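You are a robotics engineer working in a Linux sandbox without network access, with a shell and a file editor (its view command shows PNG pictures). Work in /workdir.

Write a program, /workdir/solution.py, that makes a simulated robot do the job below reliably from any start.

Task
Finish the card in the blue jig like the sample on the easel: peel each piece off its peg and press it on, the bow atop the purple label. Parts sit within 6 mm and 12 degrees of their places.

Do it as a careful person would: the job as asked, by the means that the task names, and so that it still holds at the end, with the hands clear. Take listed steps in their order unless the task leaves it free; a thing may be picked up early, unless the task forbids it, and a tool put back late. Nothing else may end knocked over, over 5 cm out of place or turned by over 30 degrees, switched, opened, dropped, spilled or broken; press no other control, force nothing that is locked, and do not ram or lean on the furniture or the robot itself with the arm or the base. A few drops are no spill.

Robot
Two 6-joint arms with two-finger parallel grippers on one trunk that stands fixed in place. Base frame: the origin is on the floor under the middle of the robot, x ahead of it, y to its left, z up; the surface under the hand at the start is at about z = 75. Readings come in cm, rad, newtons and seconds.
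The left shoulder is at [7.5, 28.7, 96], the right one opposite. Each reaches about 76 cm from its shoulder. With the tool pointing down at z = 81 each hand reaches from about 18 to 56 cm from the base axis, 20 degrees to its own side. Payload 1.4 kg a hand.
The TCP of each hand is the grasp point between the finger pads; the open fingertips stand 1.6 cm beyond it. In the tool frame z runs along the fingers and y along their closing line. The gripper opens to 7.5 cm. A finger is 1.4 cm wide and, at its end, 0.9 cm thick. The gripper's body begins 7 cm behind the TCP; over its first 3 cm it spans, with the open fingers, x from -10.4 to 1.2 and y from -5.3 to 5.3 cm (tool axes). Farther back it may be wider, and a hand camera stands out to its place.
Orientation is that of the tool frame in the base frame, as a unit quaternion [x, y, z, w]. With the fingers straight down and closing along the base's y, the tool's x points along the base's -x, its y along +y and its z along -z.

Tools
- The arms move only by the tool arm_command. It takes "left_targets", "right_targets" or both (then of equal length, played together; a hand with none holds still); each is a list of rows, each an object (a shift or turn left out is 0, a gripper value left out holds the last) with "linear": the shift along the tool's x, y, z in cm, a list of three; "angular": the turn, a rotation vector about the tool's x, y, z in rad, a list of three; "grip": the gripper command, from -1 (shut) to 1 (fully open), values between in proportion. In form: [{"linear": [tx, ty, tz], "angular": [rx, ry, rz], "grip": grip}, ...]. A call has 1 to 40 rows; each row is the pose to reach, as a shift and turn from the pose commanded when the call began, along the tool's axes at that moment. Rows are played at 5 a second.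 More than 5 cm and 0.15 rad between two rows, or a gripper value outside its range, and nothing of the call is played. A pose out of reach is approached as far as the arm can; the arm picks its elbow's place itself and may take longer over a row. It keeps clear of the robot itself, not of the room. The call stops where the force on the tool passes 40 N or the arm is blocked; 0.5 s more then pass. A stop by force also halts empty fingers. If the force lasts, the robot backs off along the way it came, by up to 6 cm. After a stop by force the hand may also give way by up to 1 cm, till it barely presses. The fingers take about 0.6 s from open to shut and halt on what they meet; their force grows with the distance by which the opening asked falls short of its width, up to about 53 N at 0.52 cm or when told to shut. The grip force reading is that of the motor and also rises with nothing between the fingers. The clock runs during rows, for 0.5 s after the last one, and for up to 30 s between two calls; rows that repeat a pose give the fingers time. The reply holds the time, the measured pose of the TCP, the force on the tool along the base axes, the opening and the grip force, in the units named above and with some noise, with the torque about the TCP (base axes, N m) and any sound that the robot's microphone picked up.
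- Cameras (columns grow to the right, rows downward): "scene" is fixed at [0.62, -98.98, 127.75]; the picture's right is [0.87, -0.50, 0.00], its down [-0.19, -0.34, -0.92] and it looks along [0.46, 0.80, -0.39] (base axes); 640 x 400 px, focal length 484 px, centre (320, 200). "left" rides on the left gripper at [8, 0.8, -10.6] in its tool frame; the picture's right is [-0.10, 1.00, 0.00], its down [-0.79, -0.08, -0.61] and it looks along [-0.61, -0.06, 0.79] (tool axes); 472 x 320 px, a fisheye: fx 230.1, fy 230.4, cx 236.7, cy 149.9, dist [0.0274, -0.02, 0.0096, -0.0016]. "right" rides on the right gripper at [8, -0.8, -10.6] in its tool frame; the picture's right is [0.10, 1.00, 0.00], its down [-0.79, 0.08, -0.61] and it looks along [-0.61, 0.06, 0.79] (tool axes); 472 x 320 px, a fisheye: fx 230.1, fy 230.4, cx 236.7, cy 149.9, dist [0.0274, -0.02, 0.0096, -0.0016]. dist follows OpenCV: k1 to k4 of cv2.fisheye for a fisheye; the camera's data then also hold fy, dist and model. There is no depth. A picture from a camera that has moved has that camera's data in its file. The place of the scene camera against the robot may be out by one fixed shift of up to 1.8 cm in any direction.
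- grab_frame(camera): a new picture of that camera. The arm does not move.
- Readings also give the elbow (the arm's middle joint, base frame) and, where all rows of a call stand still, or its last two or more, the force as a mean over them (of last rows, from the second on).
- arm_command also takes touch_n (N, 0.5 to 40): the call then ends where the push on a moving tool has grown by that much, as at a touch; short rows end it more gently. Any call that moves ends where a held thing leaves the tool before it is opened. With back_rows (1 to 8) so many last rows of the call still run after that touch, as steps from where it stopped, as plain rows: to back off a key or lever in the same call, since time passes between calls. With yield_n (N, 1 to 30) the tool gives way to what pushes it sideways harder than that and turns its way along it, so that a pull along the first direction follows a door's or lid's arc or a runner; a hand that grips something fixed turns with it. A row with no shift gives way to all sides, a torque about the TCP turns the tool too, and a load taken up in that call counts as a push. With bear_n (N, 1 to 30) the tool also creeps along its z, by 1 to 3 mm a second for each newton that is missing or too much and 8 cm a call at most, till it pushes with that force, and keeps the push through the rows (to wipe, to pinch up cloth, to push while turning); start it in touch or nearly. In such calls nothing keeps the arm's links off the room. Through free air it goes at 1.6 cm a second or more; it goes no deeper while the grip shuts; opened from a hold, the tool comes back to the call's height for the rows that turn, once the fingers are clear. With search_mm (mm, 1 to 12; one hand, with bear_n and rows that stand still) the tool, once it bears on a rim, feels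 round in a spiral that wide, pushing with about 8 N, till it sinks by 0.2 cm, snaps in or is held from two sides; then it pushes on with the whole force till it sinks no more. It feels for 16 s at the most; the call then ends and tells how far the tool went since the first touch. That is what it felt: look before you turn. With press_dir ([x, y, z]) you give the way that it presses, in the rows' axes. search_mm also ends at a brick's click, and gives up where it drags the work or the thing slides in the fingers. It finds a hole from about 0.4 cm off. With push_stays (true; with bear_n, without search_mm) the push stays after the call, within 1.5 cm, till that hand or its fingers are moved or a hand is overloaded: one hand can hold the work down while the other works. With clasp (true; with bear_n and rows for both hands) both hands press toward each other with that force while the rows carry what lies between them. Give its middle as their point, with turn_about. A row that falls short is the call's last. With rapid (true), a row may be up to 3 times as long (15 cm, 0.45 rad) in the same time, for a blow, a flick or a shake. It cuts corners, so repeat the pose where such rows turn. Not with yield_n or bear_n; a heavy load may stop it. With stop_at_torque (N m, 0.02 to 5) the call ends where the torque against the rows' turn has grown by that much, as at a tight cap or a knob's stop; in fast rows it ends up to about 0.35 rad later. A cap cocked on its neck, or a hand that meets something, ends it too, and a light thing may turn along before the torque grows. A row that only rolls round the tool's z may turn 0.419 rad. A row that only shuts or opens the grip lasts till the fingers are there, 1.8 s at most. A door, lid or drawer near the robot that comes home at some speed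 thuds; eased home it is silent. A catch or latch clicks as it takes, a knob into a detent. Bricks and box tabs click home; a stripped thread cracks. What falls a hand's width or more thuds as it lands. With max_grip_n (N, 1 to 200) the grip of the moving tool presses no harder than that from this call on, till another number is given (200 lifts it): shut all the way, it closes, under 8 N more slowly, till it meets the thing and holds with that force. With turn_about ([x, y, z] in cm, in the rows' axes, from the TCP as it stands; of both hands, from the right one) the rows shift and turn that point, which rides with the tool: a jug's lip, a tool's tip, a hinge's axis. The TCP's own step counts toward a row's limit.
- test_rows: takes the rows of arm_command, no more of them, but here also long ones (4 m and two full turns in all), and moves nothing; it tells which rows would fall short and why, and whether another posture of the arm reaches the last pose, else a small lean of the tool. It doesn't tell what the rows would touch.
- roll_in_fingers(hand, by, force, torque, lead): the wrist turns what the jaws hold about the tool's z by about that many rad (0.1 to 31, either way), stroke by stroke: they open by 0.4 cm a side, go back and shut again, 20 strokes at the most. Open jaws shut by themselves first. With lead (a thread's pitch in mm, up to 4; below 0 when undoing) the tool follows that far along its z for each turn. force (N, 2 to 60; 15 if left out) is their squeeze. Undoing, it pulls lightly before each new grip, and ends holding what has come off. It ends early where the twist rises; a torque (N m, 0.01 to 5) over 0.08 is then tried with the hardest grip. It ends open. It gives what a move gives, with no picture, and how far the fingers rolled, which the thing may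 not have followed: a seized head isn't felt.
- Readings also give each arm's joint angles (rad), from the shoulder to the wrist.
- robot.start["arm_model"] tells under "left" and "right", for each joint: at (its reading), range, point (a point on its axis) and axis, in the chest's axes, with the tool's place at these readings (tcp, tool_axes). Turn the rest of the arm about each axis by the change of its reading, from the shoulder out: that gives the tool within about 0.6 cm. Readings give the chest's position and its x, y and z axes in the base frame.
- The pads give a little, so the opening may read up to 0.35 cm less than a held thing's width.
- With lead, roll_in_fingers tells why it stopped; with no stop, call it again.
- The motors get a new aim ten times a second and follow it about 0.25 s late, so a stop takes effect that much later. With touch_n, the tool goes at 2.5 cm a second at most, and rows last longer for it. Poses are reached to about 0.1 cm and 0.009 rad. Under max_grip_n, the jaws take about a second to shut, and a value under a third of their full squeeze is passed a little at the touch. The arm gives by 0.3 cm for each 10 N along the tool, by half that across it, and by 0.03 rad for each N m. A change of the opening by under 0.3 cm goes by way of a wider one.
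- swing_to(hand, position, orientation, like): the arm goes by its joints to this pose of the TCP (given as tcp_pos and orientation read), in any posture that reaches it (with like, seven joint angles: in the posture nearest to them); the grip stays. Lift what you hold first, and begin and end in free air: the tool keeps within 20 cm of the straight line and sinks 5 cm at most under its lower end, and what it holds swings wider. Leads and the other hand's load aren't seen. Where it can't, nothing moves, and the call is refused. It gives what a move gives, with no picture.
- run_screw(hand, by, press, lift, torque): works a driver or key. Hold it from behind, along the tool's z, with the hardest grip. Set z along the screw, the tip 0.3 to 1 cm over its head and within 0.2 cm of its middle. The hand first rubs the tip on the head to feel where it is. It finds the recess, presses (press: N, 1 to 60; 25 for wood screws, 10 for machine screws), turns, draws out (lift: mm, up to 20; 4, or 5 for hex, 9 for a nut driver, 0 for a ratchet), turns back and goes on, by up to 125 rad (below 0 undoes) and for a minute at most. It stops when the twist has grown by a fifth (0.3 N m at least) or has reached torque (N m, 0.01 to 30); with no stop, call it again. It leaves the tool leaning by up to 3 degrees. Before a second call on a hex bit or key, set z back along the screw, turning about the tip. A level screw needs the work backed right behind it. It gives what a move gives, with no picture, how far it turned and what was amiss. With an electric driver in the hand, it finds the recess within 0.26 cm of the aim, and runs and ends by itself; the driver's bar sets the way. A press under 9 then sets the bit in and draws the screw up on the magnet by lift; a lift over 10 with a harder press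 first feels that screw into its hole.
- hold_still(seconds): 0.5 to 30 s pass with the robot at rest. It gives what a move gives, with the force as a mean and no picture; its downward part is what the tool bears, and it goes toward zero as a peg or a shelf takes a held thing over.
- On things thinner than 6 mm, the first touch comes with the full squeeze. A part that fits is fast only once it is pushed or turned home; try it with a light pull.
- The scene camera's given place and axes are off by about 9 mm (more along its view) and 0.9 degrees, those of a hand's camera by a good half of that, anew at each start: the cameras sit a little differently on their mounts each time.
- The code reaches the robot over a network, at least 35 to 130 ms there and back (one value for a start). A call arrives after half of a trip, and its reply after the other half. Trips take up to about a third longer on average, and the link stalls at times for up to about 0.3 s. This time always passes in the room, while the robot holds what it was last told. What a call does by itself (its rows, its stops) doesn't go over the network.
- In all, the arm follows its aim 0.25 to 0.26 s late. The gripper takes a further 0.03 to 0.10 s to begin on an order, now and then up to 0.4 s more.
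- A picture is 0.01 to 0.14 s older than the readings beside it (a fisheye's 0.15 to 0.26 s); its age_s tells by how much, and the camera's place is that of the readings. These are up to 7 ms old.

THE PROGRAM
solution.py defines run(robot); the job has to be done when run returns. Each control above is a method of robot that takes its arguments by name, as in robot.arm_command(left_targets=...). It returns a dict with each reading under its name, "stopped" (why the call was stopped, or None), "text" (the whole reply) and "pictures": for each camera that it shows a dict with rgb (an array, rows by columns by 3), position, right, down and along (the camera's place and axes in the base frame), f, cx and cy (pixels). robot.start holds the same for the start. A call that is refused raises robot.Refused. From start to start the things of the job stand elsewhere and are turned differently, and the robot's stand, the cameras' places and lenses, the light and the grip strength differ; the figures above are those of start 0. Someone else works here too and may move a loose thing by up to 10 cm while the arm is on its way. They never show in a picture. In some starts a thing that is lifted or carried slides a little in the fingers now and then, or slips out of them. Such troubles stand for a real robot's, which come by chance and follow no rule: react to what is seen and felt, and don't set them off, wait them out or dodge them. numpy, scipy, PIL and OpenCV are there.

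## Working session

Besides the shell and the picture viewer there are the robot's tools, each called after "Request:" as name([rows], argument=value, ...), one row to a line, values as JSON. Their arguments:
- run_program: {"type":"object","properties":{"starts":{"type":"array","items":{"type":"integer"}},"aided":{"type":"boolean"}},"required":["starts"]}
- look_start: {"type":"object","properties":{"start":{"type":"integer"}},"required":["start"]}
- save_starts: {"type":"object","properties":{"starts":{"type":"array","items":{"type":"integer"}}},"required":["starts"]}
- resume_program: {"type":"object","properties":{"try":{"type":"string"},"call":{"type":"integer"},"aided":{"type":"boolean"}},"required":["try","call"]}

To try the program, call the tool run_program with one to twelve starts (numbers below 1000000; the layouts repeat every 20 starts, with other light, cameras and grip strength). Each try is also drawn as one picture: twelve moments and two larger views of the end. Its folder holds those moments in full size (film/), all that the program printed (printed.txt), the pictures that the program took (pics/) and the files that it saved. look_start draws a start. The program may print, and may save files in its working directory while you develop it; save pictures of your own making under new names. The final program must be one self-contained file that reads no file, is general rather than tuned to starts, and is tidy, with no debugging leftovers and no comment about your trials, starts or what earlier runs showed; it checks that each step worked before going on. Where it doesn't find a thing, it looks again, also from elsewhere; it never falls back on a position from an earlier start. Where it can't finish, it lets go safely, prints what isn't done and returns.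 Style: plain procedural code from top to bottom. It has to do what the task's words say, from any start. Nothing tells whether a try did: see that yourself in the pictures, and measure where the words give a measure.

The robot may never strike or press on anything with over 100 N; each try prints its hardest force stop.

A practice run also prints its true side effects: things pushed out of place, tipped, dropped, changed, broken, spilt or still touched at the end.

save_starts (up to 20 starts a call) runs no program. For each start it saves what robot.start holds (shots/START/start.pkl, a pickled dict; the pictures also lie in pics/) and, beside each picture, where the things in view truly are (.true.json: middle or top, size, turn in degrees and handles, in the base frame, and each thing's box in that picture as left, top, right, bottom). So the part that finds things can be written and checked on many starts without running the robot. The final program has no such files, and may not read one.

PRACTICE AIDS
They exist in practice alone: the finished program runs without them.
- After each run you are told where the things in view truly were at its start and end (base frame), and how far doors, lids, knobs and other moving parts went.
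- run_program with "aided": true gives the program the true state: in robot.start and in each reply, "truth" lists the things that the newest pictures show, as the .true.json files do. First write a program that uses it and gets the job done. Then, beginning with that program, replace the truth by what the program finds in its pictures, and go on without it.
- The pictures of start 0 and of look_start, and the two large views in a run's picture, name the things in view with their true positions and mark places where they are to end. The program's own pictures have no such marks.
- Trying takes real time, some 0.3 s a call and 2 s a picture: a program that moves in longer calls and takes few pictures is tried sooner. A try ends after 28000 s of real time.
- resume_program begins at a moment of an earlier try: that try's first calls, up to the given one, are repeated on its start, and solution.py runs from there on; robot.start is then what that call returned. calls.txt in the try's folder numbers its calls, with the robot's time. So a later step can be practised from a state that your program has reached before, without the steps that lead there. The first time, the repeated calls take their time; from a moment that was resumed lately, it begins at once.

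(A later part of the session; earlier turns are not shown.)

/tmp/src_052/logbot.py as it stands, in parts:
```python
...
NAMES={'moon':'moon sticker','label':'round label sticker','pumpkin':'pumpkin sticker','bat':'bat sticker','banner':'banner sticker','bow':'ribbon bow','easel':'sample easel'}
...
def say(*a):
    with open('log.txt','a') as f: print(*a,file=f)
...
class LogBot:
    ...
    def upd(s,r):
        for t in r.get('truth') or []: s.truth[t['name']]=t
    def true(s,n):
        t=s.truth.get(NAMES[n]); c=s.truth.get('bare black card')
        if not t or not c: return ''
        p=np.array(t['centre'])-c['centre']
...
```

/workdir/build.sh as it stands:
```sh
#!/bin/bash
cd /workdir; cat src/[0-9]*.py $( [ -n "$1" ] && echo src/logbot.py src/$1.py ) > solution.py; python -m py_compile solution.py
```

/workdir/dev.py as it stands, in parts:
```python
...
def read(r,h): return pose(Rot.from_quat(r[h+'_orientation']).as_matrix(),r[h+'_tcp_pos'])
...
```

View /workdir/runs/053_start106/film.png

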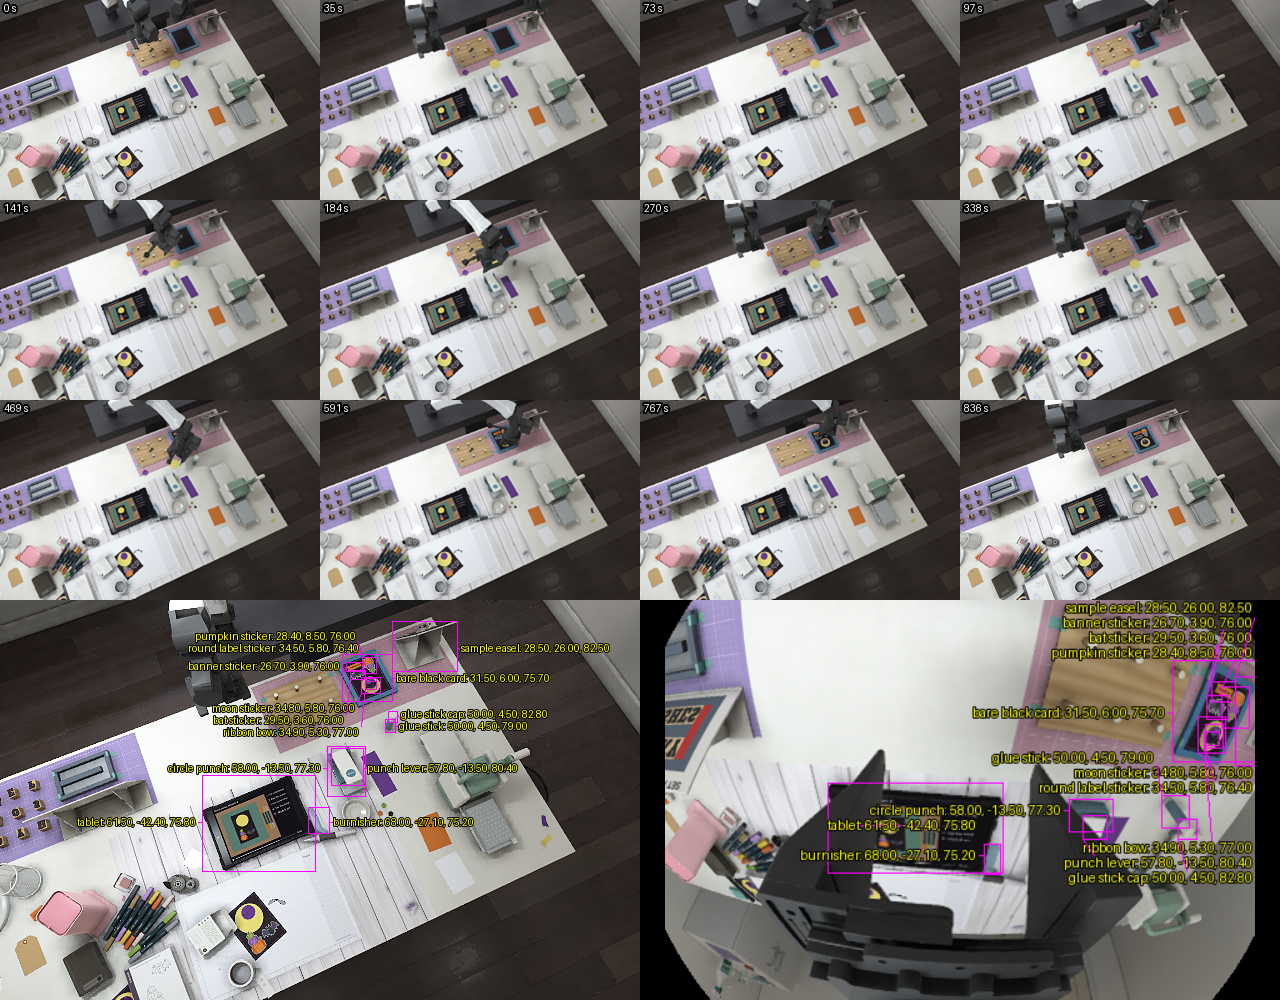

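```bash
cd /workdir; head -40 runs/053_start106/calls.txt | cut -c1-200; cat /tmp/st.py; python /tmp/st.py '0[345][0-9]' | tail -30
```

```text
1 1.7 s arm_command
2 2.8 s hold_still
3 2.9 s grab_frame
4 4.5 s arm_command
5 5.6 s hold_still
6 5.7 s grab_frame
7 7.3 s arm_command
8 8.3 s hold_still
9 8.4 s grab_frame
10 10.1 s arm_command
11 11.1 s hold_still
12 11.2 s grab_frame
13 28.9 s arm_command
14 30.8 s arm_command
15 31.9 s hold_still
16 31.9 s grab_frame
17 35.4 s arm_command
18 36.5 s hold_still
19 36.6 s grab_frame
20 41.1 s arm_command
21 45.6 s arm_command
22 46.7 s hold_still
23 46.8 s grab_frame
24 53.0 s arm_command
25 54.1 s hold_still
26 54.2 s grab_frame
27 62.1 s arm_command
28 63.2 s hold_still
29 63.3 s grab_frame
30 68.0 s arm_command
31 69.0 s hold_still
32 69.1 s grab_frame
33 73.2 s arm_command
34 74.4 s arm_command
35 75.4 s hold_still
36 75.5 s grab_frame
37 77.4 s arm_command
38 78.5 s hold_still
39 78.6 s grab_frame
40 80.9 s arm_command
import re,glob,numpy as np,collections
P=lambda s:np.array([float(x.lstrip('yt')) for x in s.split()])
wrap=lambda a:(a+180)%360-180
G=dict(moon=(0.16,3.19),pumpkin=(-2.66,-3.16),bat=(2.04,-1.89),banner=(2.04,-4.84),label=(0.56,2.9),bow=(0.56,3.83))
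A=collections.defaultdict(list);B=collections.defaultdict(list);C=collections.defaultdict(list);D=collections.defaultdict(list)
import sys
for f in sorted(glob.glob('runs/%s_*/log.txt'%sys.argv[1])):
    if '038_start31' in f: continue
    L=open(f).read().split('\n'); put={}; last={}
    for l in L:
        m=re.match(r'PUT (\w+) ok \((.*?)\)',l)
        if m: put[m[1]]=np.hypot(*(P(m[2])[:2]-G[m[1]]))<1
        m=re.match(r'MEASURE (\w+) try \d+ True \((.*?)\) true\((.*?)\) miss (\S+) (\S+)',l)
        if m and put.pop(m[1],False):
            n=m[1];a,t=P(m[2]),P(m[3]); last[n]=t
            A[n].append((float(m[4]),float(m[5]))); B[n].append((*(a-t)[:2],0 if n=='moon' else wrap(a[3]-t[3])))
        m=re.match(r'CHECK (\w+) \w+ \((.*?)\) true\((.*?)\)',l)
        if m:
            n=m[1];a,t=P(m[2]),P(m[3]); D[n].append((*(a-t)[:2],0 if n=='moon' else wrap(a[3]-t[3])))
            if n in last: C[n].append((np.hypot(*(t-last[n])[:2]),abs(wrap(t[3]-last[n][3])))); last[n]=t
np.set_printoptions(precision=2,suppress=True,linewidth=200)
for n in G:
    a,b,c,d=map(np.array,(A[n],B[n],C[n],D[n]))
    print(n,len(a),'miss top',np.sort(a[:,0])[-7:],np.sort(a[:,1])[-7:]); print('   measure err mean',b.mean(0),'sd',b.std(0),'max',abs(b).max(0)); print('   check err mean',d.mean(0),'sd',d.std(0),'max',abs(d).max(0)); print('   moved after',np.sort(c[:,0])[-7:],np.sort(c[:,1])[-7:])
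moon 51 miss top [0.22 0.23 0.23 0.25 0.26 0.28 0.43] [0. 0. 0. 0. 0. 0. 0.]
   measure err mean [-0.37  0.2   0.  ] sd [1.23 0.79 0.  ] max [4.95 3.77 0.  ]
   check err mean [-0.24  0.08  0.  ] sd [0.96 0.59 0.  ] max [5.75 3.99 0.  ]
   moved after [0.14 0.14 0.14 0.2  0.22 0.45 0.86] [0. 1. 1. 1. 1. 2. 5.]
pumpkin 45 miss top [0.15 0.16 0.17 0.17 0.18 0.2  0.2 ] [2. 2. 2. 2. 2. 3. 3.]
   measure err mean [-0.12  0.07 -0.04] sd [0.62 0.4  0.21] max [4.2  2.69 1.  ]
   check err mean [-0.23  0.11  0.4 ] sd [0.86 0.52 1.56] max [ 4.95  2.87 17.  ]
   moved after [0.14 0.14 0.14 0.14 0.14 0.81 1.65] [ 0.  1.  1.  2.  2.  8. 16.]
bat 50 miss top [0.23 0.23 0.26 0.31 0.32 0.35 0.42] [2. 2. 2. 2. 2. 2. 7.]
   measure err mean [-0.2   0.17 -0.06] sd [0.86 0.58 0.37] max [4.67 3.21 2.  ]
   check err mean [-0.25  0.14  0.23] sd [0.9  0.62 2.45] max [ 4.86  3.88 21.  ]
   moved after [0.14 0.14 0.14 0.22 0.92 0.92 2.33] [ 0.  0.  1.  1.  2.  8. 28.]
banner 51 miss top [0.27 0.29 0.38 0.55 0.69 2.01 2.1 ] [1. 1. 1. 2. 2. 2. 3.]
   measure err mean [-0.17  0.07 -0.14] sd [0.6  0.37 0.44] max [4.18 2.66 1.  ]
   check err mean [-0.3   0.12 -0.05] sd [0.96 0.58 0.51] max [5.78 3.92 2.  ]
   moved after [0.14 0.14 0.41 0.45 0.64 1.56 1.57] [ 0.  0.  0.  0.  0.  1. 10.]
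label 53 miss top [0.23 0.24 0.26 0.27 0.28 0.32 0.56] [2. 2. 2. 2. 2. 2. 2.]
   measure err mean [-0.29  0.17  0.04] sd [1.12 0.74 0.99] max [5.28 3.94 2.  ]
   check err mean [-0.26  0.08  0.19] sd [0.96 0.58 0.87] max [5.79 3.88 3.  ]
   moved after [ 0.32  0.6   0.61  0.67  0.7   0.86 14.5 ] [ 1.  1.  2.  6. 10. 10. 13.]
bow 62 miss top [0.48 0.52 0.53 0.57 0.79 1.06 3.56] [ 10.  13.  13.  14.  16.  27. 130.]
   measure err mean [-0.28  0.14 11.48] sd [ 1.07  0.7  43.87] max [  5.67   4.04 179.  ]
   check err mean [-1.18  0.55  1.53] sd [ 4.05  1.68 45.98] max [ 21.36   8.44 180.  ]
   moved after [ 0.14  0.14  0.14  0.14  0.2   0.22 16.44] [ 0.  0.  0.  0.  1.  2. 30.]
```

```bash
cd /workdir; python /tmp/st.py '0[45][0-9]' | tail -30; cat src/dev.py; python - <<'E'
import re
s=open('/workdir/src/logbot.py').read()
s=s.replace("""        for t in r.get('truth') or []: s.truth[t['name']]=t
""","""        for t in r.get('truth') or []:
            old=s.truth.get(t['name']); s.truth[t['name']]=t
            if old and t['name'] not in [v for k,v in NAMES.items() if k!='easel'] and np.linalg.norm(np.array(old['centre'])-t['centre'])>0.25: say('MOVED',t['name'],old['centre'],t['centre'],'#%d'%s.n)
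""")
open('/workdir/src/logbot.py','w').write(s)
E
./build.sh dev
```

```text
moon 21 miss top [0.14 0.18 0.22 0.23 0.23 0.25 0.28] [0. 0. 0. 0. 0. 0. 0.]
   measure err mean [-0.88  0.53  0.  ] sd [1.8  1.16 0.  ] max [4.95 3.77 0.  ]
   check err mean [-0.56  0.27  0.  ] sd [1.49 0.92 0.  ] max [5.75 3.99 0.  ]
   moved after [0.1  0.1  0.14 0.14 0.14 0.14 0.22] [0. 0. 0. 0. 0. 1. 2.]
pumpkin 18 miss top [0.1  0.11 0.12 0.12 0.12 0.2  0.2 ] [1. 1. 1. 1. 1. 2. 3.]
   measure err mean [-0.27  0.16 -0.06] sd [0.95 0.61 0.23] max [4.2  2.69 1.  ]
   check err mean [-0.52  0.26  0.46] sd [1.33 0.81 2.43] max [ 4.95  2.87 17.  ]
   moved after [0.14 0.14 0.14 0.14 0.14 0.81 1.65] [ 0.  0.  0.  2.  2.  8. 16.]
bat 18 miss top [0.14 0.16 0.17 0.17 0.18 0.21 0.42] [1. 1. 1. 1. 2. 2. 2.]
   measure err mean [-0.51  0.39 -0.11] sd [1.37 0.92 0.46] max [4.67 3.21 2.  ]
   check err mean [-0.58  0.35  0.3 ] sd [1.39 0.92 2.42] max [ 4.86  3.88 16.  ]
   moved after [0.14 0.14 0.14 0.14 0.22 0.92 0.92] [0. 0. 0. 1. 1. 2. 8.]
banner 18 miss top [0.17 0.19 0.2  0.21 0.26 0.27 0.38] [1. 1. 1. 1. 1. 1. 2.]
   measure err mean [-0.29  0.18 -0.17] sd [0.95 0.6  0.37] max [4.18 2.66 1.  ]
   check err mean [-0.63  0.29 -0.12] sd [1.49 0.91 0.44] max [5.78 3.92 1.  ]
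   moved after [0.14 0.14 0.14 0.41 0.45 1.56 1.57] [0. 0. 0. 0. 0. 0. 1.]
label 19 miss top [0.15 0.16 0.16 0.17 0.27 0.28 0.32] [2. 2. 2. 2. 2. 2. 2.]
   measure err mean [-0.79  0.48  0.26] sd [1.77 1.17 0.78] max [5.28 3.94 1.  ]
   check err mean [-0.6   0.26  0.11] sd [1.49 0.91 0.83] max [5.79 3.88 3.  ]
   moved after [ 0.14  0.14  0.14  0.14  0.14  0.14 14.5 ] [0. 0. 0. 0. 1. 1. 1.]
bow 20 miss top [0.19 0.21 0.23 0.32 0.33 0.52 3.56] [  3.   3.   4.   4.   5.   6. 130.]
   measure err mean [-0.79  0.48 26.65] sd [ 1.79  1.15 63.73] max [  5.67   4.04 179.  ]
   check err mean [-0.56  0.27 -5.21] sd [ 1.47  0.93 44.78] max [  5.73   4.02 180.  ]
   moved after [ 0.14  0.14  0.14  0.14  0.14  0.2  16.44] [ 0.  0.  0.  0.  0.  2. 30.]
```

Request:
run_program(starts=[106,107,108], aided=true)

```text
start 106: the program ran to its end; ended at 828 s after 428 calls; force stops 0; side effects: none; picture: runs/054_start106/film.png
truly, at the start (base frame, cm): moon sticker middle [45.1, -6.4, 75.2], turned 82.0 degrees; round label sticker middle [43.4, -25.0, 75.2], turned 114.0 degrees; pumpkin sticker middle [27.9, -28.1, 75.6], turned -13.0 degrees; bat sticker middle [21.6, -1.7, 75.7], turned -152.0 degrees; banner sticker middle [35.7, -5.9, 75.8], turned -171.0 degrees; ribbon bow middle [30.8, -15.9, 76.0], turned -66.0 degrees; bare black card middle [31.5, 6.0, 75.7], turned -90.0 degrees; glue stick cap middle [50.0, 4.5, 82.8], turned 90.0 degrees; sample easel middle [28.6, 25.0, 82.5], turned -93.0 degrees; glue stick middle [50.0, 4.5, 79.0], turned 90.0 degrees; punch lever middle [57.8, -13.5, 80.4], turned to -0.0 degrees (shut 0.0, open 17.0); circle punch middle [58.0, -13.5, 77.3], turned 90.0 degrees; purple card strip middle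 [62.0, -4.5, 75.0], turned 93.0 degrees; tablet middle [61.5, -42.4, 75.8], turned 90.0 degrees; burnisher middle [68.0, -27.1, 75.2], turned 90.0 degrees; button dish middle [70.5, -16.0, 76.2], turned 90.0 degrees
truly, at the end (base frame, cm): moon sticker middle [34.6, 5.8, 76.0], turned -38.0 degrees; round label sticker middle [34.6, 5.6, 76.4], turned -91.0 degrees; pumpkin sticker middle [28.2, 8.5, 76.0], turned -89.0 degrees; bat sticker middle [29.9, 3.8, 76.0], turned -88.0 degrees; banner sticker middle [26.7, 4.0, 76.0], turned -89.0 degrees; ribbon bow middle [35.0, 5.3, 77.0], turned -86.0 degrees; sample easel middle [25.4, 25.9, 82.5], turned -100.0 degrees; tablet middle [61.5, -42.4, 75.8], turned 90.0 degrees; bare black card middle [31.5, 6.0, 75.7], turned -90.0 degrees; punch lever middle [57.8, -13.5, 80.4], turned to -0.0 degrees (shut 0.0, open 17.0); circle punch middle [58.0, -13.5, 77.3], turned 90.0 degrees; glue stick cap middle [50.0, 4.5, 82.8], turned 90.0 degrees; glue stick middle [50.0, 4.5, 79.0], turned 90.0 degrees; burnisher middle [68.0, -27.1, 75.2], turned 90.0 degrees
truly, parts that move: punch lever turns from 0 (shut) to 17 (open) degrees: -0 at the start, -0 to -0 on the way, -0 at the end; press crank turns from 0 (shut) to 1440 (open) degrees: 0 at the start, 0 to 0 on the way, 0 at the end; tablet power key slides from 0 (shut) to 2 (open) mm: -0 at the start, -0 to -0 on the way, -0 at the end; steel roller turns from -10 (shut) to 1100 (open) degrees: 0 at the start, 0 to 0 on the way, 0 at the end
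All six pieces are pressed on in their places.

start 107: the program ran to its end; ended at 870 s after 439 calls; force stops 0; side effects: none; picture: runs/054_start107/film.png
truly, at the start (base frame, cm): moon sticker middle [35.4, 13.8, 76.0], turned 125.0 degrees; round label sticker middle [41.7, -9.6, 75.2], turned 98.0 degrees; pumpkin sticker middle [41.4, -1.9, 75.6], turned 136.0 degrees; bat sticker middle [30.8, 4.3, 75.8], turned -152.0 degrees; banner sticker middle [24.2, 12.3, 75.5], turned 156.0 degrees; ribbon bow middle [21.9, 5.7, 75.4], turned 45.0 degrees; sample easel middle [32.1, 36.7, 82.5], turned -92.0 degrees; bare black card middle [31.5, 21.0, 75.7], turned -90.0 degrees; glue stick cap middle [50.0, 19.5, 82.8], turned 90.0 degrees; glue stick middle [50.0, 19.5, 79.0], turned 90.0 degrees; punch lever middle [57.8, 1.5, 80.4], turned to -0.0 degrees (shut 0.0, open 17.0); tablet middle [61.5, -27.4, 75.8], turned 90.0 degrees; circle punch middle [58.0, 1.5, 77.3], turned 90.0 degrees; purple card strip middle [62.0, 10.5, 75.0], turned 93.0 degrees; bare acrylic block middle [64.9, -47.1, 75.9], turned 130.0 degrees
truly, at the end (base frame, cm): moon sticker middle [34.7, 21.0, 76.0], turned 43.0 degrees; round label sticker middle [34.6, 20.6, 76.4], turned -90.0 degrees; pumpkin sticker middle [28.2, 23.7, 76.0], turned -88.0 degrees; bat sticker middle [29.6, 19.0, 76.0], turned -90.0 degrees; banner sticker middle [26.5, 19.1, 76.0], turned -90.0 degrees; ribbon bow middle [35.4, 20.5, 77.0], turned -90.0 degrees; sample easel middle [32.1, 36.7, 82.5], turned -92.0 degrees; bare black card middle [31.4, 21.1, 75.7], turned -90.0 degrees; glue stick cap middle [50.0, 19.5, 82.8], turned 90.0 degrees; glue stick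 middle [50.0, 19.5, 79.0], turned 90.0 degrees; tablet middle [61.5, -27.4, 75.8], turned 90.0 degrees; bare acrylic block middle [64.9, -47.1, 75.9], turned 130.0 degrees
truly, parts that move: punch lever turns from 0 (shut) to 17 (open) degrees: -0 at the start, -0 to -0 on the way, -0 at the end; press crank turns from 0 (shut) to 1440 (open) degrees: 0 at the start, 0 to 0 on the way, 0 at the end; steel roller turns from -10 (shut) to 1100 (open) degrees: 0 at the start, 0 to 0 on the way, 0 at the end; tablet power key slides from 0 (shut) to 2 (open) mm: -0 at the start, -0 to -0 on the way, -0 at the end
All six pieces are pressed on in their places.

start 108: the program ran to its end; ended at 1025 s after 515 calls; force stops 0; side effects: none; picture: runs/054_start108/film.png
truly, at the start (base frame, cm): moon sticker middle [44.1, -12.1, 75.7], turned 85.0 degrees; round label sticker middle [37.8, -0.7, 75.6], turned -111.0 degrees; pumpkin sticker middle [56.8, -11.7, 75.5], turned -89.0 degrees; bat sticker middle [48.9, 12.6, 75.9], turned -129.0 degrees; banner sticker middle [59.3, 3.4, 75.2], turned 63.0 degrees; ribbon bow middle [48.1, 6.2, 76.0], turned -36.0 degrees; bare black card middle [46.5, 21.0, 75.7], turned -90.0 degrees; sample easel middle [45.8, 40.1, 82.5], turned -92.0 degrees; glue stick cap middle [65.0, 19.5, 82.8], turned 90.0 degrees; glue stick middle [65.0, 19.5, 79.0], turned 90.0 degrees
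truly, at the end (base frame, cm): moon sticker middle [49.6, 21.0, 76.0], turned 126.0 degrees; round label sticker middle [49.3, 20.5, 76.4], turned -90.0 degrees; pumpkin sticker middle [43.2, 23.5, 76.0], turned -90.0 degrees; bat sticker middle [44.5, 19.0, 76.0], turned -90.0 degrees; banner sticker middle [41.6, 19.1, 76.0], turned -89.0 degrees; ribbon bow middle [50.2, 20.4, 77.0], turned -94.0 degrees; sample easel middle [45.8, 40.1, 82.5], turned -92.0 degrees; bare black card middle [46.4, 21.1, 75.7], turned -90.0 degrees; glue stick cap middle [65.0, 19.5, 82.8], turned 90.0 degrees; glue stick middle [65.0, 19.5, 79.0], turned 90.0 degrees
truly, parts that move: punch lever turns from 0 (shut) to 17 (open) degrees: -0 at the start, -0 to -0 on the way, -0 at the end; press crank turns from 0 (shut) to 1440 (open) degrees: 0 at the start, 0 to 0 on the way, 0 at the end; steel roller turns from -10 (shut) to 1100 (open) degrees: 0 at the start, 0 to 0 on the way, 0 at the end; tablet power key slides from 0 (shut) to 2 (open) mm: -0 at the start, -0 to -0 on the way, -0 at the end
All six pieces are pressed on in their places.
```

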